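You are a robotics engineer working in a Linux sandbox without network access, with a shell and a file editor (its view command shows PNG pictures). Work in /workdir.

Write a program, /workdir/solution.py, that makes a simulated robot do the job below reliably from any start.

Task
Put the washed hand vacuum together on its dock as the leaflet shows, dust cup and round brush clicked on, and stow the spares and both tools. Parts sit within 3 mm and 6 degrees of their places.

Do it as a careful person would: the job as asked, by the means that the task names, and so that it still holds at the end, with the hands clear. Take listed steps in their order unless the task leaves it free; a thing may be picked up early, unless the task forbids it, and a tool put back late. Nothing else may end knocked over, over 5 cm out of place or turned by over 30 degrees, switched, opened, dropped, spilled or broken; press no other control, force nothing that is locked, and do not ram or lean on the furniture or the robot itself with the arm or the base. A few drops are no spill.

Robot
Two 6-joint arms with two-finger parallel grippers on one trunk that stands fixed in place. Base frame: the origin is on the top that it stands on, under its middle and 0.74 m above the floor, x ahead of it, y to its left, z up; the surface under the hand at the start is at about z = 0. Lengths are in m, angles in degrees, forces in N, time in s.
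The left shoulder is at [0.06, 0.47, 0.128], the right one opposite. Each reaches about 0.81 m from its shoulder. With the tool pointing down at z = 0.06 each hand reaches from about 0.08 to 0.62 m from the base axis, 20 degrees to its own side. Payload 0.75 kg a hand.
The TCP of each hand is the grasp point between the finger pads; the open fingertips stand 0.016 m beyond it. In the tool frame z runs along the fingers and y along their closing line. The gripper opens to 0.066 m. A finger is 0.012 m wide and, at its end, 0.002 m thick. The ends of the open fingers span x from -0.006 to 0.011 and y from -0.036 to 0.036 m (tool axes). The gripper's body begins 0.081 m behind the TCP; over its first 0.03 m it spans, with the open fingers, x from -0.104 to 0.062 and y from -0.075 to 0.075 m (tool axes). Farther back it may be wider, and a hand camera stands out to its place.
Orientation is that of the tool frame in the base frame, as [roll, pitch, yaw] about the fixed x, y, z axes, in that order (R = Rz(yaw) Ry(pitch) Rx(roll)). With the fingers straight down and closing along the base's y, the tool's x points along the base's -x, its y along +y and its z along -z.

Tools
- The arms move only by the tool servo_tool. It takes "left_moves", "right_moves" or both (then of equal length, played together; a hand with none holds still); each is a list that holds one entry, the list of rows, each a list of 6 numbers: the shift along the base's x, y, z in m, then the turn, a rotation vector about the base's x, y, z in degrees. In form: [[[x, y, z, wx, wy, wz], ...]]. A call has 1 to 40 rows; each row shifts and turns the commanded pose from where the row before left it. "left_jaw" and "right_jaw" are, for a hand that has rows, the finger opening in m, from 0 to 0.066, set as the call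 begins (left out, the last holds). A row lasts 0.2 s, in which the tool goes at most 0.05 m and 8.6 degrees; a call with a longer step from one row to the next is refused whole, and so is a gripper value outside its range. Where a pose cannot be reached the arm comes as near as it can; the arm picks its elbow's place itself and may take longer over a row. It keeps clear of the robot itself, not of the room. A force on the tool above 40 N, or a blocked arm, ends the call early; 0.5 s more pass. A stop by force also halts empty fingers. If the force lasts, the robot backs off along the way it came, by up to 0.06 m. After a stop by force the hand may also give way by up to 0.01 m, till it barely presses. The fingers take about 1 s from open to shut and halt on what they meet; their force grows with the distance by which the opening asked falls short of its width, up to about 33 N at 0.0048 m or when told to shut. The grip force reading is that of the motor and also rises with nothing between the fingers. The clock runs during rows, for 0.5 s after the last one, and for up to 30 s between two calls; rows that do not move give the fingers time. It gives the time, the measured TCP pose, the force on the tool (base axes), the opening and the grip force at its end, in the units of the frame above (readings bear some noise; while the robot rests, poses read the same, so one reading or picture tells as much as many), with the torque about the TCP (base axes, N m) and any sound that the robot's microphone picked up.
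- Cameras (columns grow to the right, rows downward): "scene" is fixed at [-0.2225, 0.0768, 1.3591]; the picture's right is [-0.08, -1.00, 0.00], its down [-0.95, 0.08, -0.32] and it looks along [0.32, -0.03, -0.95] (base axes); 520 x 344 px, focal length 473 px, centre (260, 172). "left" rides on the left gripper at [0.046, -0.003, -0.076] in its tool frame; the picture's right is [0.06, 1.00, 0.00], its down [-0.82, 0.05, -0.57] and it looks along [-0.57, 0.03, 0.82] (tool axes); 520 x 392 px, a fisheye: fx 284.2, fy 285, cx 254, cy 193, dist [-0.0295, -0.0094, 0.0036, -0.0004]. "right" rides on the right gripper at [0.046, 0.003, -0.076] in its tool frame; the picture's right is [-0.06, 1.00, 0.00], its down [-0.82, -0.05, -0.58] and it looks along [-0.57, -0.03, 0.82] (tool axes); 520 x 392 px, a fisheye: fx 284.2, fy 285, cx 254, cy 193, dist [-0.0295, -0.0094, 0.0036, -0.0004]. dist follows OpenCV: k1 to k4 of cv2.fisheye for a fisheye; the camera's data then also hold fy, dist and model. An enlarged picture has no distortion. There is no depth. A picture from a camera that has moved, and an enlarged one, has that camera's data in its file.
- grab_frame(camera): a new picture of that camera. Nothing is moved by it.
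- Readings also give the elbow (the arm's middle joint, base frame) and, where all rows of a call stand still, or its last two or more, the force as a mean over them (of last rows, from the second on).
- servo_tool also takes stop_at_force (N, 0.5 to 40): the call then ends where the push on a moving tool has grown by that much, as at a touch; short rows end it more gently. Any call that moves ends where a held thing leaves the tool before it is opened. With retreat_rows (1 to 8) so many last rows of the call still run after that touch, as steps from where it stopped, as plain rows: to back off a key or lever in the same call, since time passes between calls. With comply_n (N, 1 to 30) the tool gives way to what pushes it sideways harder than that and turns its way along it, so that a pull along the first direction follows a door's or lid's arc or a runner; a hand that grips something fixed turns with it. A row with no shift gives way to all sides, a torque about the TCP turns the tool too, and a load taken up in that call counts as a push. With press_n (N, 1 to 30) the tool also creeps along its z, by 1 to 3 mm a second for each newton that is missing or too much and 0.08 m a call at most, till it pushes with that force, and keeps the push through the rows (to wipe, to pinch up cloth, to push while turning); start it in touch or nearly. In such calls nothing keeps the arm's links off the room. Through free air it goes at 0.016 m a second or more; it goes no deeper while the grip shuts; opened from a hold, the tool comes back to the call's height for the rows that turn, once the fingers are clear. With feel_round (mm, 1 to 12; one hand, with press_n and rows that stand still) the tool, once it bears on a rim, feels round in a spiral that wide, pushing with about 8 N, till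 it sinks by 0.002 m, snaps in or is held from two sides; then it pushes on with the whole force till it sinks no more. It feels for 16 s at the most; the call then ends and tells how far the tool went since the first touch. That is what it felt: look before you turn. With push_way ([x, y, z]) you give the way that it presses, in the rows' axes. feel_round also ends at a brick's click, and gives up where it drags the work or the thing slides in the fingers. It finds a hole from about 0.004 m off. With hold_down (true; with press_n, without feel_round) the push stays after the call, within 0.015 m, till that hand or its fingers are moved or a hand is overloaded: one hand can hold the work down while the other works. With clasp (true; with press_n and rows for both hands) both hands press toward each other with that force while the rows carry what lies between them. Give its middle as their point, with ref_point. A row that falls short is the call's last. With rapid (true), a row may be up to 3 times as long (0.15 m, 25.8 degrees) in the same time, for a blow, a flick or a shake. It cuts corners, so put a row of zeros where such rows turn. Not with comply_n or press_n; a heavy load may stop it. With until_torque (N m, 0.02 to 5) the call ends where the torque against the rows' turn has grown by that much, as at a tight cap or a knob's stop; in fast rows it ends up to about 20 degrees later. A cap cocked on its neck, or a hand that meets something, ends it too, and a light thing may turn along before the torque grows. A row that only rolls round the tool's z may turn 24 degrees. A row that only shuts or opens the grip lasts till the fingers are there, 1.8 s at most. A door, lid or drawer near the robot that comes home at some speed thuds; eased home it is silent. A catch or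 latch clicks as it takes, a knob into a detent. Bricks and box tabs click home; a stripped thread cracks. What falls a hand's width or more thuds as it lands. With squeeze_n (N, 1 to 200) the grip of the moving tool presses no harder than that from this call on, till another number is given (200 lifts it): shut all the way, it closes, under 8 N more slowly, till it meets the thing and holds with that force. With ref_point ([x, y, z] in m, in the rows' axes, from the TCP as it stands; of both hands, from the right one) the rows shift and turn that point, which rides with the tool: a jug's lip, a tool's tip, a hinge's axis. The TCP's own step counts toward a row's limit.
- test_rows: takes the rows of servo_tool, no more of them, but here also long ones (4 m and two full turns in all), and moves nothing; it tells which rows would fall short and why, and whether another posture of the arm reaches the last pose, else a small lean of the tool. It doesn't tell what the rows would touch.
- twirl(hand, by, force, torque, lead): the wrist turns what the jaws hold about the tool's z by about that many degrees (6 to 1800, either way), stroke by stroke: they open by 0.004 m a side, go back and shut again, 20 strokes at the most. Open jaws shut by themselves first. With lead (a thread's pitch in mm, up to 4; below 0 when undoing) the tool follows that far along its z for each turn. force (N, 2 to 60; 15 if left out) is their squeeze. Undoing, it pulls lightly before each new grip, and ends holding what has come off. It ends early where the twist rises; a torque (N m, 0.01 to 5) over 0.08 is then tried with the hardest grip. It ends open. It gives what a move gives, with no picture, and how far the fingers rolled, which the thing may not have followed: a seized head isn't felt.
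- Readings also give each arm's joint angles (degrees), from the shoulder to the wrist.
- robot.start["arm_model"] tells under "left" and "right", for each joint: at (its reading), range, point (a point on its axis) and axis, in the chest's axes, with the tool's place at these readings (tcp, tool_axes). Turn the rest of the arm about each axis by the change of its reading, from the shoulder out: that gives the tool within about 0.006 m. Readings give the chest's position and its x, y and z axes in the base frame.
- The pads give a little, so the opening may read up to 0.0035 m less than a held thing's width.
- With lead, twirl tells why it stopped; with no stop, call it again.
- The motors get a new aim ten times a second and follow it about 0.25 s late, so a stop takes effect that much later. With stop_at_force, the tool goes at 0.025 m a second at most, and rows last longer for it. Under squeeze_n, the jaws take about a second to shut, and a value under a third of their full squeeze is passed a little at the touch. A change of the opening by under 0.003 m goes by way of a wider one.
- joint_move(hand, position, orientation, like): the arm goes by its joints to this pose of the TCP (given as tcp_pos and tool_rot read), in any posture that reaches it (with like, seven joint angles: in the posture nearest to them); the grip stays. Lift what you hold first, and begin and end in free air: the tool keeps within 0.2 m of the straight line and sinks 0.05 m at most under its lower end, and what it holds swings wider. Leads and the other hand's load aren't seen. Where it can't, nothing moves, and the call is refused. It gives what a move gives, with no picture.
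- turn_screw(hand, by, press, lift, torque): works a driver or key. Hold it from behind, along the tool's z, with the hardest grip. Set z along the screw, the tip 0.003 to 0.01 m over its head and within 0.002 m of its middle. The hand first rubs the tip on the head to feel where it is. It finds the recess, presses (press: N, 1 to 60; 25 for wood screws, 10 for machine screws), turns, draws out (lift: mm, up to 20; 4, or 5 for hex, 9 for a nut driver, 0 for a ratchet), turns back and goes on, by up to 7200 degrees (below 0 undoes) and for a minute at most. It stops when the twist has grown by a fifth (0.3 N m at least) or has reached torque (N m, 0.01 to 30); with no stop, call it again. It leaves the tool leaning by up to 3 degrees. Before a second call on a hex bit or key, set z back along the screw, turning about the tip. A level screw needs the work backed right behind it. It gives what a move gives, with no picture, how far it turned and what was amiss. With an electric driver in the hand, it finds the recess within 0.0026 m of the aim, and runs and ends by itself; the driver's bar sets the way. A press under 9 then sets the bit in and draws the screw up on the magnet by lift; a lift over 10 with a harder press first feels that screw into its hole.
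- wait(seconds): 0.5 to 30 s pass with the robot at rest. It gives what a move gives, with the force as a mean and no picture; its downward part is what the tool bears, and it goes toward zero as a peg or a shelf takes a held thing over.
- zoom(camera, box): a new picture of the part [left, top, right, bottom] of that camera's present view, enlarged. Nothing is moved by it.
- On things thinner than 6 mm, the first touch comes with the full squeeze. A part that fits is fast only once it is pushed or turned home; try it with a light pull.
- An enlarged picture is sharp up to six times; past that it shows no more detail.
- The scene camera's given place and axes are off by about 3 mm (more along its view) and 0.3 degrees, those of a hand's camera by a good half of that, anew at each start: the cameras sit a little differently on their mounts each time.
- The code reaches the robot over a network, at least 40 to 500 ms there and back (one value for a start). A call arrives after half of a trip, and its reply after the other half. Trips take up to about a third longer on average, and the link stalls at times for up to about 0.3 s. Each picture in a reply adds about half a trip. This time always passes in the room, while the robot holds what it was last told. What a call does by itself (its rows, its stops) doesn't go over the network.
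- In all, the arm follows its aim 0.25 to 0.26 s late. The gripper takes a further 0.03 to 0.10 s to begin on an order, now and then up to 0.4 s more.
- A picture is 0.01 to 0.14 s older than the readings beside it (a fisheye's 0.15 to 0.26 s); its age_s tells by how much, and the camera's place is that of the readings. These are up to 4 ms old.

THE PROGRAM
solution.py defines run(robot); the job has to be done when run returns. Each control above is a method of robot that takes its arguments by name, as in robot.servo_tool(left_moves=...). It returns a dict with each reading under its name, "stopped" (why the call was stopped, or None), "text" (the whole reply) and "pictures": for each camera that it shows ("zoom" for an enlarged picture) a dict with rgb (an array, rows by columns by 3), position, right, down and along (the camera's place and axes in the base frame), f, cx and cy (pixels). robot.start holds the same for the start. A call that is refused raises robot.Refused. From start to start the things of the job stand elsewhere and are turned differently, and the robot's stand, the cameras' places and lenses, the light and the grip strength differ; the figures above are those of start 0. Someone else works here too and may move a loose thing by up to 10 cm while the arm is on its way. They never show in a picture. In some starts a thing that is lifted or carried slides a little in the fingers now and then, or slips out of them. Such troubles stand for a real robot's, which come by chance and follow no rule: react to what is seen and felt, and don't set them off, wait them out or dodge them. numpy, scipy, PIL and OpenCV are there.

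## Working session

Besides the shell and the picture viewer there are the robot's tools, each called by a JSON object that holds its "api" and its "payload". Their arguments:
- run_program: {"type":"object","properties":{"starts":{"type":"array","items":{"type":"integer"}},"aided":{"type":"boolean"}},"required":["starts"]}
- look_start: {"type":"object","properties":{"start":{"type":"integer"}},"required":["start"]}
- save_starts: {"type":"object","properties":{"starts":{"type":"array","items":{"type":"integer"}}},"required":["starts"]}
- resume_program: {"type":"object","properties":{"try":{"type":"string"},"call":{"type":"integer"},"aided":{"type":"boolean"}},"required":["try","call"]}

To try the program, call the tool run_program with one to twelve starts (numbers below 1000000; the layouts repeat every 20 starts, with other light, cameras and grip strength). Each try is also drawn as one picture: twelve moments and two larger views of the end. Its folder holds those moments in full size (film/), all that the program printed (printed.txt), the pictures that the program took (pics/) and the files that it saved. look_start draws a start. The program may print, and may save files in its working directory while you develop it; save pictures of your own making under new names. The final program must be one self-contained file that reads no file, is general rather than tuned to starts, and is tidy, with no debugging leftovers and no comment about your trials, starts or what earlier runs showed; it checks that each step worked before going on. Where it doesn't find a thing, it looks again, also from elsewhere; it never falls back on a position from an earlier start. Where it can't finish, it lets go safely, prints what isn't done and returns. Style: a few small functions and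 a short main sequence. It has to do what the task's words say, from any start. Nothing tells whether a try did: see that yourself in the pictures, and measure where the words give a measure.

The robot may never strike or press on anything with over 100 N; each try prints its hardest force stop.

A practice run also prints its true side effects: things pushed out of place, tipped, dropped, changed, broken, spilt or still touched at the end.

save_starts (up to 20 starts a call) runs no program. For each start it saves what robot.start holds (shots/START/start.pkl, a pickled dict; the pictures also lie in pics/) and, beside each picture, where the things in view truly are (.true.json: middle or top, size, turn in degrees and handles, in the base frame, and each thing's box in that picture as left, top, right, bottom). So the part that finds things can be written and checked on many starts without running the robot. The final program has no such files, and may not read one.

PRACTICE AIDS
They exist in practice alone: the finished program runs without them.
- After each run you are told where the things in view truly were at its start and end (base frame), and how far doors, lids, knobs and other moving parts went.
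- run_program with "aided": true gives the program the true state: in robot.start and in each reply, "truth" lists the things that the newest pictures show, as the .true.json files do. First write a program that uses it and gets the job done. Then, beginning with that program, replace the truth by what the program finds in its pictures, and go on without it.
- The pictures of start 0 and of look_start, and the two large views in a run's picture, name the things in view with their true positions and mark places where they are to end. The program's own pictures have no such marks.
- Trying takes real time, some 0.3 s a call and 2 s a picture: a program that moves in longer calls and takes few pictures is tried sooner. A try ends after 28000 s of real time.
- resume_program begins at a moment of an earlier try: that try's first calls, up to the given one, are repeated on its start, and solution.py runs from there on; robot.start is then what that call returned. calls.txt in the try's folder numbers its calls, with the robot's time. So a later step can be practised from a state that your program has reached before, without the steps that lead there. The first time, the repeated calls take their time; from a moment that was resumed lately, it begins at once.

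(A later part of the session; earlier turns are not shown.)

```bash
cd /workdir/dev; cat src/c_view.py src/d_arm.py
```

```text
# ---------------------------------------------------------------- pictures

class View:
    """A picture with its camera; frame is the camera's pose (x right, y down, z ahead)."""

    def __init__(self, picture):
        self.rgb = picture['rgb'].astype(np.float32)
        self.frame = np.eye(4)
        self.frame[:3, :3] = Rotation.from_matrix(
            np.array([picture[axis] for axis in ('right', 'down', 'along')]).T).as_matrix()
        self.frame[:3, 3] = picture['position']
        self.focal = np.array([picture['f'], picture.get('fy', picture['f'])])
        self.centre = np.array([picture['cx'], picture['cy']]) - 0.5
        self.fisheye = picture['dist'] if picture.get('model') == 'fisheye' else None
        self.free = np.zeros(self.rgb.shape[:2], np.float32)
        self.free[3:-3, 3:-3] = 1
        if self.fisheye is not None:
            rows, columns = np.indices(self.free.shape)
            self.free *= np.hypot(columns - self.centre[0], rows - self.centre[1]) < 0.96 * self.focal[0]
        self.blockers, self.balls = [], np.zeros((0, 4))
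        self.tone = cv2.GaussianBlur(self.rgb + 25, (0, 0), 0.8)

    def project(self, points):
        x, y, z = np.moveaxis(carry(inv(self.frame), points), -1, 0)
        if self.fisheye is None:
            scale = 1 / z.clip(1e-3)
        else:
            off = np.hypot(x, y) + 1e-9
            angle = np.arctan2(off, z)
            scale = angle * np.polyval([*self.fisheye[::-1], 1], angle.clip(0, 1.6) ** 2) / off
        return np.stack([x * scale, y * scale], axis=-1) * self.focal + self.centre

    def lines(self, points, directions):
        """Pixels of edge points, and the way across the edge at each."""
        pixels = self.project(points)
        along = unit(self.project(points + 1e-4 * directions) - pixels)
        return pixels, along[..., ::-1] * [1, -1]

    def box(self, points):
        """The part of the picture to enlarge so that it shows the points."""
        pixels, size = self.project(points), np.array(self.free.shape[::-1])
        form = size if self.fisheye is None else size[[1, 1]]
        half = form * np.clip((np.ptp(pixels, axis=0) / form).max(), 1 / 6, 1) / 2
        middle = np.clip((pixels.min(axis=0) + pixels.max(axis=0)) / 2, half, size - half)
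        return np.round(np.r_[middle - half, middle + half]).astype(int).tolist()


def snap(robot, camera, box=None):
    if box is None:
        return View(robot.grab_frame(camera=camera)['pictures'][camera])
    return View(robot.zoom(camera=camera, box=box)['pictures']['zoom'])


def around(T, radius, low, high):
    """Points on two rings about a pose's z axis."""
    return carry(T, np.vstack([outline(z, radius, radius, radius)[::4] for z in (low, high)]))


def sample(image, pixels):
    flat = pixels.reshape(-1, 2).astype(np.float32)
    grid = np.resize(flat, (len(flat) // 1000 + 1, 1000, 2))
    values = cv2.remap(image, grid, None, cv2.INTER_LINEAR, borderMode=cv2.BORDER_REPLICATE)
    return values.reshape(-1, *image.shape[2:])[:len(flat)].reshape(pixels.shape[:-1] + image.shape[2:])


def in_sight(eye, points, solids, balls):
    """Which points are hidden neither by solids (shape, pose) nor by balls."""
    ray, to_ball = points - eye, balls[:, :3] - eye
    along = np.clip(unit(ray) @ to_ball.T, 0, norm(ray)[:, None])
    seen = np.all(norm(to_ball - along[..., None] * unit(ray)[:, None]) > balls[:, 3], axis=1)
    for shape, T in solids:
        if not shape.clear:
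            seen[seen] = ~shape.hides(carry(inv(T), points[seen]), carry(inv(T), eye), 0.8 * MM)
    return seen


def edges_in_view(view, things, T, others=()):
    """The visible edge points and directions of things (shape, pose) that ride on pose T."""
    eye = view.frame[:3, 3]
    placed = [(shape, T @ place) for shape, place in things]
    others = [*others, *[(shape, view.frame @ place) for shape, place in view.blockers]]
    found = []
    for i, (shape, place) in enumerate(placed):
        points, directions = shape.seen_edges(carry(inv(place), eye))
        points, directions = carry(place, points), directions @ place[:3, :3].T
        found.append(np.c_[points, directions][in_sight(eye, points, placed[:i] + placed[i + 1:] + others, view.balls)])
    found = np.vstack(found)
    return found[:, :3], found[:, 3:]


def edge_peaks(view, pixels, across, reach):
    """For each edge point, how clear an edge lies at each half pixel across it, and just where."""
    steps = np.arange(-reach - 1.5, reach + 1.75, 0.5)
    spots = pixels[:, None] + steps[:, None] * across[:, None]
    along = (across[:, ::-1] * [1, -1])[:, None]
    tone = sum(sample(view.tone, spots + k * along) for k in (-1.5, 0, 1.5)) / 3
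    change = tone[:, 4:] - tone[:, :-4]
    grey = change.mean(axis=-1)
    slope = np.hypot(grey, 2 * norm(change - grey[..., None]))
    before, here, after = slope[:, :-2], slope[:, 1:-1], slope[:, 2:]
    peak = (here > before) & (here >= after) & (sample(view.free, spots[:, 3:-3]) > 0.99)
    offsets = steps[3:-3] + 0.25 * peak * (after - before) / (2 * here - before - after + 1e-9)
    contrast = here / tone[:, 3:-3].mean(axis=-1)
    return peak * contrast ** 2 / (contrast ** 2 + 0.06 ** 2) * (1 + contrast.clip(0, 0.5)) / 1.5, offsets


def pixel_rates(view, points, across, origin):
    """How far edge points go across themselves for each of the six small motions of their body."""
    base = view.project(points)
    slope = np.stack([np.sum((view.project(points + 1e-5 * axis) - base) * across, axis=1) / 1e-5
                      for axis in np.eye(3)], axis=1)
    return np.c_[slope, np.cross(points - origin, slope)]


class Fit:
    def __init__(self, T, score, spread, count):
        self.T, self.score, self.spread, self.count = T, score, spread, count


def fit_edges(view, things, T, guess, doubt, others=(), widths=(4, 2, 1.2, 0.8)):
    """Draw pose T onto the picture's edges. doubt is the covariance of the guess."""
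    stiffness = np.linalg.inv(doubt)
    for width in widths:
        points, directions = edges_in_view(view, things, T, others)
        pixels, across = view.lines(points, directions)
        inside = sample(view.free, pixels) > 0.99
        if inside.sum() < 15:
            return Fit(guess, 0, doubt, 0)
        points, pixels, across = points[inside], pixels[inside], across[inside]
        clear, offsets = edge_peaks(view, pixels, across, np.ceil(2.5 * width + 1))
        rates = pixel_rates(view, points, across, T[:3, 3])
        to_guess, step, each = step_between(T, guess), np.zeros(6), np.arange(len(points))
        for _ in range(5):
            pull = clear * np.exp(-0.5 * ((offsets - (rates @ step)[:, None]) / width) ** 2)
            best = pull.argmax(axis=1)
            weighted = rates.T * pull[each, best] / (1.5 * width) ** 2
            spread = np.linalg.inv(weighted @ rates + stiffness)
            step = spread @ (weighted @ offsets[each, best] + stiffness @ to_guess)
        T = moved(T, step)
    return Fit(T, pull[each, best].mean(), spread, len(points))


def likely_starts(view, things, guess, doubt, others, count):
    """Poses near the guess at which the outline lies on edges, by shifting it over the picture."""
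    points, directions = edges_in_view(view, things, guess, others)
    pixels, across = view.lines(points, directions)
    inside = np.flatnonzero(sample(view.free, pixels) > 0.99)
    if len(inside) < 15:
        return [guess]
    inside = inside[::len(inside) // 150 + 1]
    points, pixels, across = points[inside], pixels[inside], across[inside]
    flow = np.array([pixel_rates(view, points, axis, guess[:3, 3]).mean(axis=0) for axis in np.eye(2)])
    scatter = flow @ doubt @ flow.T
    to_step = doubt @ flow.T @ np.linalg.inv(scatter)
    reach = int(np.clip(3 * np.sqrt(scatter.diagonal().max()), 4, 70))
    side = np.arange(-reach, reach + 1, 2)
    shifts = np.stack(np.meshgrid(side, side), axis=-1)
    clear, _ = edge_peaks(view, pixels, across, 2 * reach)
    clear = cv2.GaussianBlur(cv2.dilate(clear, np.ones((1, 7))), (9, 1), 2)
    rates = pixel_rates(view, points, across, guess[:3, 3]) @ to_step
    column = np.round(2 * shifts @ rates.T).astype(int) + clear.shape[1] // 2
    score = clear[np.arange(len(points)), column.clip(0, clear.shape[1] - 1)].mean(axis=-1)
    score -= 0.005 * np.sum(shifts @ np.linalg.inv(scatter) * shifts, axis=-1)
    peaks = score == cv2.dilate(score, np.ones((3, 3)))
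    order = np.argsort(-score[peaks])[:count]
    return [moved(guess, to_step @ shift) for shift in shifts[peaks][order]]


def locate(view, things, guess, doubt, others=(), tries=4):
    """The best fit of things near a guess."""
    def merit(fit):
        off = step_between(guess, fit.T)
        return fit.score - 0.004 * off @ np.linalg.solve(doubt, off)

    starts = likely_starts(view, things, guess, doubt, others, tries)
    return max((fit_edges(view, things, T, guess, doubt, others) for T in starts), key=merit)


def doubt_of(side, height, lean, yaw):
    """A covariance from standard deviations in mm and degrees."""
    return np.diag(np.array([side * MM, side * MM, height * MM, lean * DEG, lean * DEG, yaw * DEG]) ** 2)


# ---------------------------------------------------------------- arms

OPEN = 66 * MM
PAD = np.array([2.5, 0, 8]) * MM
FINGER_ROWS = [(0, 5.4, 0.6, 0.05), (50, 16.2, 9.2, 0.05)]
FINGER_END = Shape(Solid(FINGER_ROWS, spacing=1))
FINGER = Shape(Solid(FINGER_ROWS + [(59, 18, 11, 0.05), (68, 27, 12, 0.05), (78, 28, 12, 0.05),
                                    (95, 19, 12, 0.05)]))
READING_DOUBT = doubt_of(6, 6, 2.5, 2.5)
PLAY_DOUBT = doubt_of(4, 4, 1.5, 1.5)


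class Trouble(Exception):
    """A step did not work out."""


def gripper_balls(opening):
    """Balls (x, y, z, radius) that fill the hand, in the tool frame; the fingers come first."""
    finger = [(3, 1, 13, 3.5), (4, 3, 5, 5), (5, 4.5, -4, 6), (6, 7, -15, 8), (7, 10, -28, 11),
              (9, 14, -42, 13), (18, 17, -57, 14), (8, 18, -70, 14)]
    balls = [(2.5 + i * x, j * (y + opening / MM / 2), z, r)
             for x, y, z, r in finger for i in (-1, 1) for j in (-1, 1)]
    balls += [(x, y, -90, 17) for x in (-6, 11) for y in range(-63, 64, 18)]
    balls += [(-3, 0, z, 37) for z in range(-118, -205, -28)]
    balls += [(54, 0, -82, 13), (35, 0, -86, 9), (-50, 0, -128, 22)]
    balls += [(x, y, z, 22) for x, z in ((-72, -127), (-93, -121)) for y in (-8, 8)]
    return np.array(balls) * MM


def about(axis, angles):
    return Rotation.from_euler(axis, angles).as_matrix()


def doubt_moved(doubt, lever):
    """The same doubt about a body's pose, told for a point that lies lever farther."""
    A = np.eye(6)
    A[:3, 3:] = np.cross(lever, np.eye(3))
    return A @ doubt @ A.T


def give(q):
    """How far the joints sag under the arm's weight, and how far friction holds them back."""
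    upper, fore, hand = np.sin(np.cumsum(q[[1, 2, 4]]))
    weight = np.array([0, 0.6 * upper + 0.4 * fore + 0.1 * hand, fore + 0.25 * hand, 0, hand, 0])
    return (weight * [0, 1.8, 0.35, 0, 0.3, 0] * DEG,
            (abs(weight) * [0, 0.95, 0, 0, 0, 0] + [0.16, 0.45, 0.45, 0.1, 0.17, 0.15]) * DEG)


class Arm:
    """One arm. It keeps track of how its true pose differs from the readings (error, doubt),
    of the joint angles that its motors are told (aim) and of how far they fall short (trim)."""

    def __init__(self, robot, name, team):
        self.robot, self.name, self.team = robot, name, team
        model = robot.start['arm_model'][name]
        joints = np.array([*model['point'][1:6:2], model['tcp']])
        self.shoulder = joints[0] + robot.start['chest position']
        self.lengths = norm(np.diff(joints, axis=0))
        self.error, self.doubt = np.zeros(6), READING_DOUBT
        self.load, self.grip, self.heard = None, None, ''
        self.read(robot.start)
        self.aim, self.trim = self.q - give(self.q)[0] / 2, np.array([0, 0.4, 0, 0, 0, 0]) * DEG
        zero = (self.q - np.delete(model['at'], 2) * DEG) * [0, 1, 1, 0, 0, 0]
        self.low, self.high = np.delete(model['range'], 2, axis=0).T * DEG + zero
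        self.low[[2, 4]] = 12 * DEG, 6 * DEG
        self.lens = View(robot.start['pictures'][name])
        self.mount = self.find_mount(self.lens)
        self.lens.frame = self.mount @ inv(self.reading) @ self.lens.frame

    def read(self, reply):
        self.reading = pose(reply[self.name + '_tcp_pos'])
        self.reading[:3, :3] = about('xyz', np.array(reply[self.name + '_tool_rot']) * DEG)
        self.q = self.solve(self.reading[None])[0]
        self.opening = reply[self.name + '_opening']
        self.force = np.array(reply[self.name + '_wrist_force'])

    @property
    def tool(self):
        return moved(self.reading, self.error)

    @property
    def other(self):
        return self.team[self is self.team[0]]

    def fingers(self, shape):
        return [(shape, pose([PAD[0], side * (self.opening / 2 + 0.6 * MM), 16 * MM],
                             [np.pi + side * 11.8 * DEG, 0, 0])) for side in (1, -1)]

    def find_mount(self, view):
        """How far the camera sits off its given place on the tool, from where it sees the fingers."""
        fit = locate(view, self.fingers(FINGER_END), self.reading, doubt_of(2, 2, 0.15, 0.15), tries=2)
        return inv(fit.T) @ self.reading if fit.score > 0.35 else np.eye(4)

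    def look(self, at=None):
        """A picture from the hand; if points are given, one that is enlarged to show them."""
        view = snap(self.robot, self.name, None if at is None else self.lens.box(carry(inv(self.tool), at)))
        view.frame = self.tool @ self.mount @ inv(self.reading) @ view.frame
        view.blockers = [(shape, inv(view.frame) @ self.tool @ place) for shape, place in self.fingers(FINGER)]
        view.balls = self.other.body()
        return view

    def doubt_at(self, T):
        return doubt_moved(self.doubt + PLAY_DOUBT / 30, T[:3, 3] - self.tool[:3, 3])

    def correct(self, view, fit, T):
        """Take in that what is known to be at T was seen at fit.T."""
        change = T @ inv(fit.T)
        view.frame = change @ view.frame
        self.error = step_between(self.reading, change @ self.tool)
        self.doubt = doubt_moved(fit.spread, self.tool[:3, 3] - T[:3, 3])
        if self.load:
            self.load.T = self.tool @ self.grip

    def solve(self, poses):
        """Joint angles for read poses; a pose out of reach gets a straight elbow."""
        upper, fore, hand = self.lengths
        wrist = poses[:, :3, 3] - hand * poses[:, :3, 2] - self.shoulder
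        waist = np.arctan2(wrist[:, 1], wrist[:, 0])
        elbow = np.arccos(np.clip((norm(wrist) ** 2 - upper ** 2 - fore ** 2) / (2 * upper * fore), -1, 1))
        lift = (np.arctan2(norm(wrist[:, :2]), wrist[:, 2])
                - np.arctan2(fore * np.sin(elbow), upper + fore * np.cos(elbow)))
        M = about('ZY', np.c_[waist, lift + elbow]).transpose(0, 2, 1) @ poses[:, :3, :3]
        return np.c_[waist, lift, elbow, np.arctan2(M[:, 1, 2], M[:, 0, 2]),
                     np.arccos(M[:, 2, 2].clip(-1, 1)), np.arctan2(M[:, 2, 1], -M[:, 2, 0])]

    def joints_for(self, poses):
        """Joint angles for true poses."""
        return self.solve(np.array([moved(T, -self.error) for T in poses]))

    def forward(self, q):
        """Read poses, elbows and wrists for rows of joint angles."""
        upper, fore, hand = self.lengths
        elbow = self.shoulder + upper * about('ZY', q[:, :2])[:, :, 2]
        forearm = about('ZY', np.c_[q[:, 0], q[:, 1] + q[:, 2]])
        wrist = elbow + fore * forearm[:, :, 2]
        poses = np.tile(np.eye(4), (len(q), 1, 1))
        poses[:, :3, :3] = forearm @ about('ZYZ', q[:, 3:])
        poses[:, :3, 3] = wrist + hand * poses[:, :3, 2]
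        return poses, elbow, wrist

    def leeway(self, q):
        return np.minimum(q - self.low, self.high - q).min(axis=1)

    def balls(self, q, hand):
        """For rows of joint angles, the balls of the hand given and those that fill the arm."""
        poses, elbow, wrist = self.forward(q)
        axes = pose(turn=self.error[3:])[:3, :3] @ poses[:, :3, :3]
        share = np.linspace(0.1, 1, 8)[:, None]
        centres = np.hstack([hand[:, :3] @ axes.transpose(0, 2, 1) + poses[:, None, :3, 3] + self.error[:3],
                             wrist[:, None] + share * (elbow - wrist)[:, None],
                             elbow[:, None] + 0.8 * share * (self.shoulder - elbow)[:, None]])
        radii = np.r_[hand[:, 3], [0.04] * 3, [0.058] * 6, [0.045] * 7]
        return np.dstack([centres, np.tile(radii, (len(q), 1))])

    def body(self):
        return self.balls(self.q[None], gripper_balls(self.opening))[0]

    def send(self, rows, **options):
        """One call of the servo."""
        before = self.q
        reply = self.robot.servo_tool(**{self.name + '_moves': [np.round(rows, 6).tolist()]}, **options)
        for arm in self.team:
            arm.read(reply)
        fresh = 1 - np.exp(-abs(self.q - before).max() / (40 * DEG))
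        self.doubt = self.doubt + fresh * (PLAY_DOUBT - self.doubt / 3)
        self.heard += str(reply.get('heard') or '')
        if reply['stopped']:
            self.aim = self.q
        if self.load:
            self.load.T = self.tool @ self.grip
        return reply

    def drive(self, aims, rest=1, **options):
        """Tell the motors a series of joint angles, then rest for some rows."""
        rows = np.vstack([rows_through(self.forward(np.array([self.aim, *aims]))[0]), np.zeros((rest, 6))])
        self.aim = aims[-1]
        for first in range(0, len(rows), 40):
            reply = self.send(rows[first:first + 40], **options)
            if reply['stopped']:
                break
        return reply

    def follow(self, path, pace=25 * MM, free=True, **options):
        """Go along a path of joint angles, leading each joint by what it gives.
        In free air, what is left over at the end goes into the trim."""
        path = np.vstack([self.q, path])
        size = np.maximum(norm(np.diff(self.forward(path)[0][:, :3, 3], axis=0)) / pace,
                          abs(np.diff(path, axis=0)).max(axis=1) / (8 * DEG))
        clock = np.r_[0, np.cumsum(size + 1e-9)]
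        ticks = np.linspace(0, clock[-1], int(clock[-1]) + 2)
        path = np.array([np.interp(ticks, clock, joint) for joint in path.T]).T
        sag, band = give(self.q)
        side, aims = np.clip((self.aim - self.trim + sag - self.q) / band, -0.8, 0.8), []
        for before, q in zip(path, path[1:]):
            sag, band = give(q)
            side = np.clip(side + (q - before) / (0.05 * band + 0.04 * DEG), -1, 1)
            aims.append(q - sag + band * side + self.trim)
        reply = self.drive(aims, 3 if pace > 10 * MM else 1, **options)
        if free and not reply['stopped']:
            miss = path[-1] - self.q
            self.trim = self.trim + 0.3 * miss / max(1, abs(miss).max() / DEG)
            log('follow', len(aims), step_between(self.forward(path[-1:])[0][0], self.reading) / [MM, MM, MM, DEG, DEG, DEG], self.trim / DEG, side[1:3])  #D
        return reply

    def line(self, start, end):
        """Joint angles along the straight way between two true poses."""
        step = step_between(start, end)
        count = int(max(norm(step[:3]) / (8 * MM), norm(step[3:]) / (4 * DEG))) + 1
        return self.joints_for([moved(start, step * (i + 1) / count) for i in range(count)])

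    def go(self, T, pace=15 * MM, **options):
        path = self.line(self.tool, T)
        if self.leeway(path)[-1] < -5 * DEG or abs(np.diff([self.q, *path], axis=0)).max() > 1:
            raise Trouble('the pose is out of reach')
        return self.follow(path, pace, **options)

    def settle(self, T, within, tries=3, point=PAD):
        """Go to T till a point of the tool is within (sideways, up or down) of its place."""
        for _ in range(tries):
            miss = carry(T, point) - carry(self.tool, point)
            turn = norm(step_between(self.tool, T)[3:])
            if norm(miss[:2]) < within[0] and abs(miss[2]) < within[1] and turn < DEG:
                return
            self.go(T)

    def set_jaw(self, opening, **options):
        return self.send(np.zeros((1, 6)), **{self.name + '_jaw': float(min(opening, OPEN))}, **options)


def rows_through(poses):
    """Servo rows that lead through poses."""
    rows = []
    for A, B in zip(poses, poses[1:]):
        row = step_between(A, B) / [1, 1, 1, DEG, DEG, DEG]
        count = int(max(norm(row[:3]) / 0.049, norm(row[3:]) / 8.5)) + 1
        rows += [row / count] * count
    return np.array(rows)
```

```bash
cd /workdir/dev; cat src/e_plan.py; cat calib.py
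```

```text
# ---------------------------------------------------------------- the table and ways across it

MAST = np.array([(0, 0, 20, 58), (0, 0, 70, 52), *[(-0.34 * (z - 90), 0, z, 32) for z in range(110, 530, 25)],
                 *[(-133, 0, z, 62) for z in range(560, 770, 40)]]) * MM
LEAFLET = Shape(Solid([(0, 210, 158, 0.5), (3, 210, 158, 0.5, 'white')], spacing=8))
LEAFLET_LEAN = pose([0, -10 * MM, 132 * MM], [57 * DEG, 0, 0])
FINGER_BALLS = 32


class Thing:
    def __init__(self, kind, T):
        self.kind, self.T, self.seated = kind, T, False
        self.shape = LEAFLET if kind == 'leaflet' else SHAPES[kind]


class World:
    def __init__(self, robot):
        self.robot = robot
        self.things, self.arms = [], []
        self.arms += [Arm(robot, name, self.arms) for name in ('left', 'right')]

    def one(self, kind):
        return next((thing for thing in self.things if thing.kind == kind), None)

    def placed(self, but=()):
        return [(thing.shape, thing.T) for thing in self.things if thing not in but]

    def gaps(self, balls, but=(), more=np.zeros((0, 4))):
        """How far balls stay from the things, the mast, the arms' feet and more balls, up to 0.05 m."""
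        flat = balls.reshape(-1, 4)
        centres, gap = flat[:, :3], flat[:, 3] + 0.05
        for shape, T in self.placed(but):
            near = norm(centres - carry(T, UP * shape.height / 2)) < np.hypot(shape.radius, shape.height / 2) + gap
            gap[near] = np.minimum(gap[near], shape.gap(carry(inv(T), centres[near])))
        others = np.vstack([MAST, [(*arm.shoulder[:2], -0.05, 0.12) for arm in self.arms], more])
        gap = np.minimum(gap, (cdist(centres, others[:, :3]) - others[:, 3]).min(axis=1))
        return (gap - flat[:, 3]).reshape(balls.shape[:-1])

    def room(self, arm, q, hand, but=()):
        """For rows of joint angles, how far each of the arm's balls stays from anything."""
        balls = arm.balls(q, hand)
        return np.minimum(self.gaps(balls, but, arm.other.body() + [0, 0, 0, 15 * MM]), balls[..., 2] - balls[..., 3])


def part_balls(shape):
    rows = shape.solids[0].rows
    heights = np.linspace(0.1, 0.9, 5) * shape.height
    reach = np.hypot(*(rows[:, 1:3] - rows[:, 3:]).T) + rows[:, 3]
    return np.c_[np.zeros((5, 2)), heights, np.interp(heights, rows[:, 0], reach) + 2 * MM]


def loaded_hand(arm):
    hand = gripper_balls(arm.opening)
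    if arm.load is None:
        return hand
    load = part_balls(arm.load.shape)
    return np.vstack([hand, np.c_[carry(arm.grip, load[:, :3]), load[:, 3]]])


def joint_line(a, b):
    return np.linspace(a, b, int(abs(b - a).max() / (2.5 * DEG)) + 2)[1:]


def ways_out(arm, T):
    """Short joint paths that lead from a pose up and back into freer air."""
    inward = unit((arm.shoulder - T[:3, 3]) * [1, 1, 0])
    shifts = [UP * 0.04, UP * 0.1, UP * 0.18, UP * 0.26, -0.06 * T[:3, 2], inward * 0.06 + UP * 0.04,
              inward * 0.1 + UP * 0.12, inward * 0.16 + UP * 0.22]
    here = arm.joints_for([T])
    ways = [np.vstack([here, arm.line(T, moved(T, shift))]) for shift in shifts]
    return [here] + [way for way in ways
                     if arm.leeway(way)[-1] > 0 and abs(np.diff(way, axis=0)).max() < 0.3]


def find_way(world, arm, goal):
    """A short joint path to a pose that keeps clear of everything."""
    hand = loaded_hand(arm)
    ends = np.vstack([arm.q, arm.joints_for([goal])])
    at_ends, room_at_ends = arm.balls(ends, hand), world.room(arm, ends, hand, [arm.load])

    def lack(path):
        away = norm(arm.balls(path, hand) - at_ends[:, None])
        wanted = (room_at_ends[:, None] - 3 * MM + 0.1 * away).min(axis=0).clip(None, 30 * MM)
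        return (wanted - world.room(arm, path, hand, [arm.load])).max()

    def length(path):
        return norm(np.diff(arm.forward(path)[0][:, :3, 3], axis=0)).sum()

    outs, ins = ([way for way in ways_out(arm, T) if lack(way) < 4 * MM] for T in (arm.tool, goal))
    paths = [np.vstack([a, joint_line(a[-1], b[-1]), b[::-1]]) for a in outs for b in ins]
    tried = []
    for path in sorted(paths, key=length):
        tried.append((lack(path), len(tried), path))
        if tried[-1][0] <= 0:
            break
    least, _, path = min(tried)
    log('way', len(tried), len(paths), least / MM, length(path))  #D
    if least > 15 * MM:
        raise Trouble('there is no clear way')
    return path


def travel(world, arm, goal):
    if arm.follow(find_way(world, arm, goal), 35 * MM)['stopped']:
        raise Trouble('the arm was stopped on its way')


def park(world, arm, swing=20):
    """Take an arm out to its side, turned outward by swing degrees."""
    turn = pose(arm.shoulder * [1, 1, 0], UP * swing * DEG * np.sign(arm.shoulder[1]))
    goal = turn @ pose([0.25, 0, 0.25], [0, np.pi, 0])
    if norm(step_between(arm.tool, goal)[:3]) > 0.04:
        travel(world, arm, goal)


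def viewpoint(world, arm, points, but=(), distance=0.2, slope=25):
    """A tool pose from which the hand's camera has a free view of points."""
    middle = points.mean(axis=0)
    ahead = np.arctan2(*(middle - arm.shoulder)[1::-1])
    options = list(itertools.product(range(-60, 61, 15), (-10, 0, 12, 25), (0, 0.04, 0.09), (-12, 0, 15)))
    poses = []
    for swing, steeper, farther, off in options:
        down = (slope + steeper) * DEG
        turn = pose(middle, UP * (ahead + swing * DEG))
        eye = (distance + farther) * np.array([-np.cos(down), 0, np.sin(down)])
        poses.append(turn @ pose(eye, [0, down + (125 - off) * DEG, 0]) @ pose(-arm.lens.frame[:3, 3]))
    q = arm.joints_for(poses)
    room = world.room(arm, q, gripper_balls(OPEN)).min(axis=1)
    cost = norm(np.array(options) / [50, 20, 0.06, 25]) ** 2 + ((0.04 - room).clip(0) / 0.012) ** 2
    cost[(room < 15 * MM) | (arm.leeway(q) < 10 * DEG)] = np.inf
    best = (np.inf, None)
    for i in np.argsort(cost):
        if cost[i] < best[0]:
            seen = in_sight((poses[i] @ arm.lens.frame)[:3, 3], points, world.placed(but), arm.other.body())
            best = min(best, (cost[i] + 15 * (1 - seen.mean()), i))
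    if best[1] is None:
        raise Trouble('there is no place to look from')
    log('viewpoint', options[best[1]], best[0], cost[best[1]])  #D
    return poses[best[1]]


# ---------------------------------------------------------------- grips

# For each part: (width, height of the pads, turn of the closing line or None for any, best tilt).
GRIPS = {
    'motor': [(54, 112, None, 15)],
    'disc': [(25, 11, None, 15)],
    'filter': [(30, 45, None, 20)],
    'guard': [(39, 39, None, 20)],
    'cup': [(22, 98, None, 20)],
    'brush': [(43, 47, None, 30)],
    'battery': [(30, 50, 0, 25), (40, 50, 90, 25)],
    'crevice': [(10, 95, 0, 25)],
    'upholstery': [(17, 52, 90, 20), (56, 55, 0, 20)],
}


def grip_pose(height, heading, tilt):
    """The tool's pose on a part: the pads on its axis, the fingers leaning toward the heading."""
    return pose(UP * height, UP * heading) @ pose(turn=[0, np.pi - tilt, 0]) @ pose(-PAD)


def backed_off(T, by=60 * MM):
    return moved(T, by * unit(UP - T[:3, 2]))


def pose_costs(world, arm, poses, opening, rise, but):
    """How awkward it is to work at each pose, to come down to it by rise and to back off from it."""
    stations = [S for T in poses for S in (T, moved(T, UP * rise / 2), moved(T, UP * rise), backed_off(T))]
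    q = arm.joints_for(stations)
    leeway = arm.leeway(q).reshape(-1, 4).min(axis=1) / DEG
    leeway[np.ptp(q.reshape(-1, 4, 6), axis=1).max(axis=1) > 1] = 0
    usable = leeway > 8
    room = np.zeros(len(poses))
    if usable.any():
        gaps = world.room(arm, q[np.repeat(usable, 4)], gripper_balls(opening), but)
        gaps[:, :24] += np.repeat([20, 18, 15, 11, 7, 3], 4) * MM
        room[usable] = gaps.reshape(usable.sum(), -1).min(axis=1) / MM
    twist = (abs(q[::4, 3]) + abs(q[::4, 5]) / 2) / DEG
    cost = ((25 - room).clip(0) / 8) ** 2 + ((35 - leeway).clip(0) / 14) ** 2 + (twist / 90) ** 2
    return np.where(usable & (room > 4), cost, np.inf)


class Move:
    """A way to take a part and to put it down: the arm, and the tool's poses on the part."""

    def __init__(self, cost, arm, width, take, put):
        self.cost, self.arm, self.width, self.take, self.put = cost, arm, width, take, put


def best_move(world, part, goal, rise, but=()):
    """The easiest way to bring a part to a goal pose."""
    best = Move(np.inf, None, 0, None, None)
    for arm, (width, height, turn, easy), tilt in itertools.product(world.arms, GRIPS[part.kind], range(0, 71, 10)):
        headings = range(0, 360, 15) if turn is None else (turn, turn + 180)
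        grips = [grip_pose(height * MM, heading * DEG, tilt * DEG) for heading in headings]
        take = pose_costs(world, arm, [part.T @ G for G in grips], min(OPEN, (width + 30) * MM), 40 * MM, [part])
        put = pose_costs(world, arm, [goal @ G for G in grips], min(OPEN, (width + 14) * MM), rise, [part, *but])
        cost = take.min() + put.min() + ((tilt - easy) / 20) ** 2
        if cost < best.cost:
            best = Move(cost, arm, width * MM, grips[take.argmin()], grips[put.argmin()])
            best.note = (arm.name, width, tilt, round(take.min(), 1), round(put.min(), 1))  #D
    return best


# The leaflet's steps: (part, what it goes into, place along the dock, height of its foot when
# home, height at which it meets its seat), in mm in the dock's frame.
STEPS = [
    ('motor', 'dock', 0, 8, 32),
    ('disc', 'motor', 0, 117, 141),
    ('filter', 'motor', 0, 129, 141),
    ('guard', 'filter', 0, 141, 184),
    ('cup', 'guard', 0, 133, 193),
    ('brush', 'cup', 0, 218, 238),
    ('battery', 'dock', -66, 8, 32),
    ('filter', 'dock', -122, 8, 32),
    ('crevice', 'dock', 64, 32, 52),
    ('upholstery', 'dock', 116, 32, 52),
]

from lib import *
import re
M={
'motor':"Shape(Solid([(0,{a=20},'white'),({b=2.5},{c=22.5}),({d=66},{c}),({e=92},{f=27}),({g=114.5},{f},'copper'),({h=121},{f},'white'),({i=125},{f}),({i}+0.01,{j=23}),({k=131},{j}),(133,{l=21})],[(0,(133,{m=13.5},'copper'))]))",
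'disc':"Shape(Solid([(0,{a=11},'green'),({b=1.5},12.5),({c=11},12.5),({d=12},{e=11.5})],[(0,({d}+0.1,{f=10},'felt'))]))",
'filter':"Shape(Solid([(0,{a=10.5},'orange'),({b=2},{c=12.5}),({d=12},{c}),({d}+0.01,{e=15}),({f=16},{e},'white'),({g=50},{e},'orange'),({h=53},{e}),(55,{i=13})]))",
'guard':"Shape(Solid([(0,{a=19.5},'steel'),({b=48},{a}),(52,{c=16.5},'grey')]))",
'cup':"Shape(Solid([(0,{a=27.3},'smoke'),({b=6},{a},'smoke'),({b}+0.01,{c=27}),({d=68},{c}),({e=78},{f=22.5}),({g=85},{h=11.3}),({i=103.5},{h}),(105,{j=10})]),clear=True)",
'brush':"Shape(Solid([(0,{a=15.3},'black'),({b=23},{a},'copper'),({c=27},{a},'black'),({d=35},{e=20}),({f=36},{g=19.5}),({h=55.7},{i=21.7})]))",
'battery':"Shape(Solid([(0,{a=19},{a}-5,0.5,'black'),({b=1.5},20,15,{c=1.5}),({d=52},20,15,{c},'red'),({e=60.5},20,15,{f=2}),({g=62},{h=18.5},{h}-5,1)]))",
'crevice':"Shape(Solid([(0,{a=15.3},'grey'),({b=26},{a}),({c=43},{d=13},{e=6.5},{f=5}),(115,{g=11},{h=4.5},{i=2},'grey')],[(0,(115.1,{j=9},{k=2.5},0.1,'black'))]))",
'upholstery':"Shape(Solid([(0,{a=15.3},'blue'),({b=26},{a}),({c=50},{d=9},{e=27},{f=5}),(60,{g=8},{h=28},{i=2},'blue')],[(0,(60.1,{j=6},{k=26},0.1,'black'))]))",
'dock':"Shape(Solid([(0,150,{a=55},{b=13}),({c=4},150,{a},{b},'white'),(32,150,{a},{b},'white')],[({d=-122},(32,{e=15.5},'black')),({f=-66},(32,{g=20.5},{h=15.5},0.1,'black')),({o=0},(32,{i=23},'black'))],spacing=4),*[Solid([(32,{j=11},'grey'),({k=52},{j},'grey')],x=x) for x in ({m=64},{n=116})])"}
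runs=[loadrun(r) for r in('13:7','13:0','13:11','13:14')]
for kind in sys.argv[1:] or M:
    P=dict((k,float(v)) for k,v in re.findall(r'\{(\w)=([-\d.]+)\}',M[kind])); names=list(P); p0=np.array(list(P.values())); p=p0.copy()
    text=lambda p,fmt='%.8f': re.sub(r'\{(\w)[^}]*\}',lambda m:fmt%p[names.index(m[1])],M[kind])
    F=[f for i,o in enumerate(runs) for f in o['fits'] if f['things'][0][0]==kind and ('zoom' in f['tag'] or kind=='dock') and not(kind=='dock' and i==3 and f['n']>19)]
    S=eval(text(p)); D=[]
    for f in F:
        v=fview(f); fit=locate(v,[(S,np.eye(4))],f['guess'],f['doubt']+doubt_of(2,2,2,1,2),unn(f['others'])); D.append([v,fit.T,f,fit.score])
    D=[d for d in D if d[3]>0.27]
    for width in (4,3,2,2,1.5,1.2,1,0.8,0.8,0.8):
        S=eval(text(p)); S2=[eval(text(p+1e-6*e)) for e in np.eye(len(p))]
        dE=np.stack([(s.edges[:,:3]-S.edges[:,:3])/1e-6 if len(s.edges)==len(S.edges) else 0*S.edges[:,:3] for s in S2],1); dE[norm(dE)>0.2]=0
        H=np.eye(len(p))/1.5**2; g=(p0-p)/1.5**2
        from scipy.spatial import cKDTree; tree=cKDTree(S.edges[:,:3])
        for d in D:
            v,T,f,_=d; doubt=f['doubt']+doubt_of(3,3,3,1,3)
            fit=fit_edges(v,[(S,np.eye(4))],T,f['guess'],doubt,unn(f['others']),widths=(width,)); T=d[1]=fit.T; d[3]=fit.score
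            pts,dirs=edges_in_view(v,[(S,np.eye(4))],T,unn(f['others'])); px,ac=v.lines(pts,dirs)
            clear,off=edge_peaks(v,px,ac,np.ceil(2.5*width+1)); pull=clear*np.exp(-0.5*(off/width)**2); b=pull.argmax(1); e=np.arange(len(pts)); w=pull[e,b]/(1.5*width)**2; r=off[e,b]
            A=pixel_rates(v,pts,ac,T[:3,3]); B=np.einsum('nk,npk->np',A[:,:3]@T[:3,:3],dE[tree.query(carry(inv(T),pts))[1]])
            K=np.linalg.inv(doubt); Haa=A.T*w@A+K; Hab=A.T*w@B; X=np.linalg.solve(Haa,Hab)
            H+=B.T*w@B-Hab.T@X; g+=B.T*w@r-X.T@(A.T*w@r+K@step_between(T,f['guess'])); d.append(X)
        dp=np.linalg.solve(H,g); p=p+dp
        for d in D: d[1]=moved(d[1],-d.pop()@dp)
    print(kind,text(p,'%.2f'),'\n  sd',np.sqrt(np.linalg.inv(H).diagonal()).round(2),'scores',np.round([d[3] for d in D],2)[:10],flush=True)
```

```bash
cd /workdir/dev; cat lib.py z_dev.py build.py smoke.py show.py; cat tests/first.py tests/calib.py
```

```text
import sys,glob; sys.path.insert(0,'/workdir/dev')
from util import *
for _f in sorted(glob.glob('/workdir/dev/src/[a-y]_*.py')):
    exec(compile(open(_f).read(),_f,'exec'),globals())
NAMES={'charging dock':'dock','motor unit':'motor','scent disc':'disc','pleated filter':'filter','mesh guard':'guard','spare battery':'battery','crevice tool':'crevice','upholstery tool':'upholstery','dust cup':'cup','round dusting brush':'brush','leaflet':'leaflet'}
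def tpose(t): return pose([t['centre'][0],t['centre'][1],t['foot_top_z'][0]],[0,0,t['yaw']*DEG])
def draw(view,things,T,others=(),k=2,im=None,col=(0,255,0),crop=None):
    if im is None: im=cv2.resize((255*(view.rgb[...,::-1]/255)**0.75).astype(np.uint8),None,fx=k,fy=k,interpolation=cv2.INTER_CUBIC)
    P,D=edges_in_view(view,things,T,others); u=view.project(P)
    u=u[sample(view.free,u)>0.99] if len(u) else u
    for x,y in (u+0.5)*k-0.5:
        cv2.circle(im,(int(round(x)),int(round(y))),0 if k<2 else 1,col,-1)
    if crop and len(u):
        c=((u.max(0)+u.min(0))/2*k).astype(int); im=cv2.getRectSubPix(im,crop,(float(c[0]),float(c[1])))
    return im
def log(*a): pass
class Fake:
    def __init__(s,st): s.start=pickle.load(open(f'/workdir/shots/{st}/start.pkl','rb'))
def truth_things(tr):
    out=[]
    for t in tr:
        k=NAMES[t['name']]; out.append(Thing(k,tpose(t)@(LEAFLET_LEAN if k=='leaflet' else np.eye(4))))
    return out
def all_truth(st):
    seen={}
    for c in('scene','left','right'):
        for t in json.load(open(f'/workdir/shots/{st}/pics/000_{c}.true.json'))['things']: seen[t['name'],tuple(t['centre'])]=t
    return list(seen.values())
def shp(n): return SHAPES[n] if n in SHAPES else globals()[n]
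def unn(L): return [(shp(n),T) for n,T in L]
def rundir(r):
    g=sorted(glob.glob(f'/workdir/runs/{r}' if 'start' in r else '/workdir/runs/%03d_start%s'%(int(r.split(':')[0]),r.split(':')[1]))); return g[-1]
def loadrun(r):
    d=rundir(r); o=pickle.load(open(d+'/out.pkl','rb'))
    files=sorted([f for f in glob.glob(d+'/pics/*.png') if '/000_' not in f],key=lambda f:int(os.path.basename(f).split('_')[0]))
    o['png']=dict(zip([c[0] for c in o['calls'] if c[1] in('zoom','grab_frame')],files))
    for f in o['fits']: f['n']=int(f['tag'].split('_')[0]); f['png']=o['png'].get(f['n']) or f"{d}/pics/{f['tag']}.png"
    return o
def fview(f):
    v=View(loadpic(f['png'])); v.frame=f['frame']; v.blockers=unn(f['blockers'])
    if f.get('balls') is not None: v.balls=f['balls']
    return v
def dd(A,B): return step_between(A,B)/[MM,MM,MM,DEG,DEG,DEG]

import pickle as _pickle, time as _time, traceback as _tb
np.set_printoptions(precision=2, suppress=True, linewidth=200)
NAMES={'charging dock':'dock','motor unit':'motor','scent disc':'disc','pleated filter':'filter','mesh guard':'guard','spare battery':'battery','crevice tool':'crevice','upholstery tool':'upholstery','dust cup':'cup','round dusting brush':'brush','leaflet':'leaflet'}
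class _S: n=0; t=0; truth=[]; lines=[]; fits=[]; calls=[]; kept=[]
def log(*a):
    s=' '.join('%.2f'%x if isinstance(x,float) else str(x) for x in a)
    with open('log.txt','a') as f: f.write('%d t%.0f %s\n'%(_S.n,_S.t,s))
def keep(*a): _S.kept.append((_S.n,)+a)
def tpose(t): return pose([t['centre'][0],t['centre'][1],t['foot_top_z'][0]],[0,0,t['yaw']*DEG])
def truth_things(tr):
    return [Thing(NAMES[t['name']],tpose(t)@(LEAFLET_LEAN if t['name']=='leaflet' else np.eye(4))) for t in tr if t['name'] in NAMES]
def tru(kind):
    return ' | '.join('%s xyz %s yaw %s tilt %s foot %s'%(kind,np.round(np.array(t['centre'])*1000).astype(int).tolist(),t['yaw'],t['tilt'],round(t['foot_top_z'][0]*1000)) for t in _S.truth if NAMES.get(t['name'])==kind)
class _Proxy:
    def __init__(s,r):
        s.r=r; s.start=r.start; s.Refused=r.Refused; _S.truth=r.start.get('truth') or []
        for k,p in (r.start.get('pictures') or {}).items(): p['tag']='000_'+k
    def __getattr__(s,name):
        def f(**kw):
            _S.n+=1
            r=getattr(s.r,name)(**kw)
            _S.t=r.get('t',_S.t) or _S.t
            if r.get('truth'): _S.truth=r['truth']
            for k,p in (r.get('pictures') or {}).items(): p['tag']='%03d_%s'%(_S.n,k)
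            _S.calls.append((_S.n,name,kw,{k:v for k,v in r.items() if k!='pictures'}))
            if r.get('stopped'): log('STOPPED',r['stopped'])
            for k in r:
                if 'sound' in k or 'heard' in k: log('SOUND',k,r[k])
            return r
        return f
_vinit=View.__init__
def _vi(s,p,*a,**k): _vinit(s,p,*a,**k); s.tag=p.get('tag')
View.__init__=_vi
def _names(L):
    N={id(v):k for k,v in [*SHAPES.items(),*[(k,v) for k,v in globals().items() if isinstance(v,Shape)]]}
    return [(N.get(id(a)),b) for a,b in L]
_locate=locate
def locate(view,things,guess,doubt,others=(),**k):
    fit=_locate(view,things,guess,doubt,others,**k)
    _S.fits.append(dict(tag=view.tag,frame=view.frame.copy(),things=_names(things),guess=guess,doubt=doubt,others=_names(others),blockers=_names(view.blockers),balls=getattr(view,'balls',None),T=fit.T,score=fit.score,spread=fit.spread,count=fit.count,truth=_S.truth,k=k))
    return fit
_run=run
def run(robot):
    t0=_time.time()
    try: _run(_Proxy(robot))
    except Exception:
        log(_tb.format_exc()); print(_tb.format_exc()[-600:])
    finally:
        _pickle.dump(dict(fits=_S.fits,calls=_S.calls,kept=_S.kept),open('out.pkl','wb'))
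        print('calls',_S.n,'sim',round(_S.t),'real',round(_time.time()-t0),'cpu',round(_time.process_time()))
def dd(A,B): return step_between(A,B)/[MM,MM,MM,DEG,DEG,DEG]
import sys,glob,re
src=''.join(open(f).read() for f in sorted(glob.glob('/workdir/dev/src/[a-y]_*.py')))
mode=sys.argv[1]
if mode=='final':
    src=''.join(l for l in src.splitlines(True) if not l.rstrip().endswith('#D'))
else:
    if mode!='dev': src+='\n'+open('/workdir/dev/tests/%s.py'%mode).read()
    src+=open('/workdir/dev/z_dev.py').read()
compile(src,'solution.py','exec')
open('/workdir/solution.py','w').write(src); print(len(src.splitlines()),'lines')
"""Kinematic stand-in: runs /workdir/solution.py (dev build) with locate stubbed."""
import sys,os,pickle,json,numpy as np
os.makedirs('/tmp/smoke',exist_ok=True); os.chdir('/tmp/smoke')
import lib
class R:
    class Refused(Exception): pass
    def __init__(s,st,G):
        s.G=G; s.start=pickle.load(open(f'/workdir/shots/{st}/start.pkl','rb')); s.start['truth']=lib.all_truth(st); s.s={k:v for k,v in s.start.items() if k!='pictures'}
        s.w=lib.World(s); s.C={a.name:a.forward(a.aim[None])[0][0] for a in s.w.arms}; s.R0={a.name:a.reading.copy() for a in s.w.arms}; s.R=dict(s.R0)
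    def servo_tool(s,**k):
        for a in s.w.arms:
            for row in k.get(a.name+'_moves',[[]])[0]:
                assert lib.norm(np.array(row[:3]))<=0.05 and lib.norm(np.array(row[3:]))<=8.6
                s.C[a.name]=lib.moved(s.C[a.name],np.array(row)*[1,1,1,*[lib.DEG]*3]); s.s['t']+=0.2
            q=a.solve(s.C[a.name][None])[0]; T=s.R[a.name]=a.forward((q+lib.give(q)[0])[None])[0][0]
            s.s[a.name+'_tcp_pos']=list(T[:3,3]); s.s[a.name+'_tool_rot']=list(lib.Rotation.from_matrix(T[:3,:3]).as_euler('xyz',degrees=True))
            if a.name+'_jaw' in k: s.s[a.name+'_opening']=k[a.name+'_jaw']
        return dict(s.s,stopped=None)
    def wait(s,seconds): return dict(s.s,stopped=None)
    def grab_frame(s,camera):
        p=dict(s.start['pictures'][camera])
        if camera!='scene':
            M=s.R[camera]@lib.inv(s.R0[camera]); p['position']=lib.carry(M,np.array(p['position']))
            for k in('right','down','along'): p[k]=M[:3,:3]@p[k]
        return dict(pictures={camera:p},stopped=None)
    def zoom(s,camera,box): return dict(pictures={'zoom':s.grab_frame(camera)['pictures'][camera]},stopped=None)
for st in sys.argv[1:]:
    if os.path.exists('log.txt'): os.remove('log.txt')
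    G={}; exec(compile(open('/workdir/solution.py').read(),'/workdir/solution.py','exec'),G)
    G['_locate']=lambda view,things,guess,doubt,others=(),**k: G['Fit'](guess,0.7,doubt/10,100)
    G['run'](R(int(st),G))
from lib import *
# show.py run cols scale call call ...
o=loadrun(sys.argv[1]); ims=[]
for n in sys.argv[4:]:
    im=None
    for i,f in enumerate([f for f in o['fits'] if int(f['tag'][:f['tag'].index('_')])==int(n)]):
        im=draw(fview(f),unn(f['things']),f['T'],unn(f['others']),im=im,col=[(0,255,0),(255,0,255),(0,255,255),(255,255,0)][i%4])
        cv2.putText(im,'%s %s %.2f'%(n,f['things'][0][0],f['score']),(200,30+30*i),0,1,(0,0,255),2)
    if im is None:
        im=cv2.resize(cv2.imread(o['png'][int(n)]),None,fx=2,fy=2); cv2.putText(im,n,(200,30),0,1,(0,0,255),2)
    ims.append(im)
mont(ims,int(sys.argv[2]),'/tmp/m.png',float(sys.argv[3]))
def dd(A,B): return step_between(A,B)/[MM,MM,MM,DEG,DEG,DEG]
def sight(world, arm, things, extra=0):
    anchor = things[0].T
    view = arm.look()
    fit = locate(view, [(t.shape, inv(anchor) @ t.T) for t in things], anchor, arm.doubt_at(anchor) + extra, world.placed(things))
    log('sight',things[0].kind,fit.score,fit.count,dd(anchor,fit.T),np.sqrt(fit.spread.diagonal())/[MM,MM,MM,DEG,DEG,DEG])
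    if fit.score > 0.3: arm.correct(fit, anchor)
    return view
def inhand(world,arm,view,d):
    part=arm.load; part.T=arm.tool@arm.grip
    fit=locate(view,[(part.shape,np.eye(4))],part.T,d,world.placed([part]))
    log('inhand',fit.score,fit.count,dd(part.T,fit.T))
    if fit.score>0.3: arm.grip=inv(arm.tool)@fit.T; part.T=fit.T
def st(part): return (carry(part.T,UP*part.shape.height/2)/MM,round(lean_of(part.T)/DEG,1),tru(part.kind))
def run(robot):
    w=World(robot); w.things=truth_things(_S.truth)
    dock=w.one('dock')
    for arm in w.arms: park(w,arm)
    robot.grab_frame(camera='scene'); w.things=truth_things(_S.truth); dock=w.one('dock')
    for arm in w.arms:
        d=unit((dock.T[:3,3]-arm.shoulder)*[1,1,0])
        travel(w,arm,pose(dock.T[:3,3]-0.08*d)@grip_pose(0.2,np.arctan2(d[1],d[0]),0))
        sight(w,arm,[dock]); log('error',arm.error/[MM,MM,MM,DEG,DEG,DEG]); park(w,arm)
    last=None
    for kind,base,x,z,rim in STEPS:
        goal=dock.T@pose([x*MM,0,z*MM])
        m,part=min([(best_move(w,p,goal,(rim-z+15)*MM),p) for p in w.things if p.kind==kind and not p.seated],key=lambda a:a[0].cost)
        if m.arm is None: log('no move',kind); continue
        arm=m.arm; log('=====',kind,m.note)
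        if last and last is not arm: park(w,last)
        last=arm
        T=part.T@m.take
        arm.set_jaw(m.width+30*MM); travel(w,arm,backed_off(T))
        sight(w,arm,[part]); arm.go(backed_off(T,40*MM)); sight(w,arm,[part]); arm.go(T,8*MM); log('at',dd(T,arm.tool))
        sight(w,arm,[part]); arm.settle(T,(1*MM,1.5*MM)); log('at',dd(T,arm.tool),tru(kind))
        r=arm.set_jaw(0); log('closed',arm.opening/MM,r[arm.name+'_finger_force'],dd(T,arm.tool))
        arm.load,arm.grip=part,inv(arm.tool)@part.T
        arm.go(moved(T,UP*0.04)); inhand(w,arm,arm.look(),doubt_of(2,2,2,2)); log('lifted',arm.opening/MM,*st(part))
        goal=goal@m.put@inv(m.take)
        over=moved(goal,UP*(rim-z+20)*MM)
        travel(w,arm,over@inv(arm.grip))
        stack=[t for t in w.things if t.seated]+[dock]
        stack.sort(key=lambda t:t.kind!=base)
        for h in (8,3,3):
            v=sight(w,arm,stack); inhand(w,arm,v,doubt_of(1,1,1,1)); log('over',dd(goal,part.T),*st(part))
            over=moved(goal,UP*(rim-z+h)*MM); arm.go(over@inv(arm.grip),4*MM)
        for h in np.arange(rim-z-1,-9,-4):
            r=arm.go(moved(goal,UP*h*MM)@inv(arm.grip),2*MM,free=False); log('down',h,dd(goal,part.T),arm.force,tru(kind))
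        arm.look(); log('in',tru(kind))
        arm.go(moved(arm.tool,UP*0),free=False); arm.load=None
        arm.set_jaw(m.width+14*MM); arm.go(backed_off(arm.tool)); part.T=goal; part.seated=True
        arm.look(); log('end',*st(part))
    park(w,arm); robot.grab_frame(camera='scene')
def sight(world, arm, things, at=None):
    anchor = things[0].T
    view = arm.look(at)
    fit = locate(view, [(t.shape, inv(anchor) @ t.T) for t in things], anchor, arm.doubt_at(anchor), world.placed(things))
    log('sight',things[0].kind,fit.score,fit.count,dd(anchor,fit.T),np.sqrt(fit.spread.diagonal())/[MM,MM,MM,DEG,DEG,DEG])
    if fit.score > 0.3 and at is None: arm.correct(view, fit, anchor)
    return view
def run(robot):
    w=World(robot); w.things=truth_things(_S.truth)
    for arm in w.arms: park(w,arm)
    sv=snap(robot,'scene'); w.things=truth_things(_S.truth); dock=w.one('dock'); keep('truth',_S.truth)
    for t in w.things:
        if t.kind!='leaflet': snap(robot,'scene',sv.box(around(t.T,t.shape.radius+0.02,0,t.shape.height+0.02)))
    for arm in w.arms:
        travel(w,arm,viewpoint(w,arm,around(dock.T,0.05,0.06,0.06),[dock],0.3,50)); sight(w,arm,[dock])
        for x in (-100,0,90):
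            P=around(dock.T@pose([x*MM,0,0]),0.05,0.033,0.06)
            travel(w,arm,viewpoint(w,arm,P,[dock],0.2,40)); sight(w,arm,[dock]); sight(w,arm,[dock],P)
        for t in w.things:
            if t.kind in('dock','leaflet') or (t.T[1,3]>0)!=(arm.name=='left'): continue
            for slope in (15,40):
                P=around(t.T,t.shape.radius+0.006,-0.003,t.shape.height+0.005)
                try: travel(w,arm,viewpoint(w,arm,P,[t],0.18,slope))
                except Trouble as e: log(t.kind,e); continue
                sight(w,arm,[t]); sight(w,arm,[t],P)
        park(w,arm)
```

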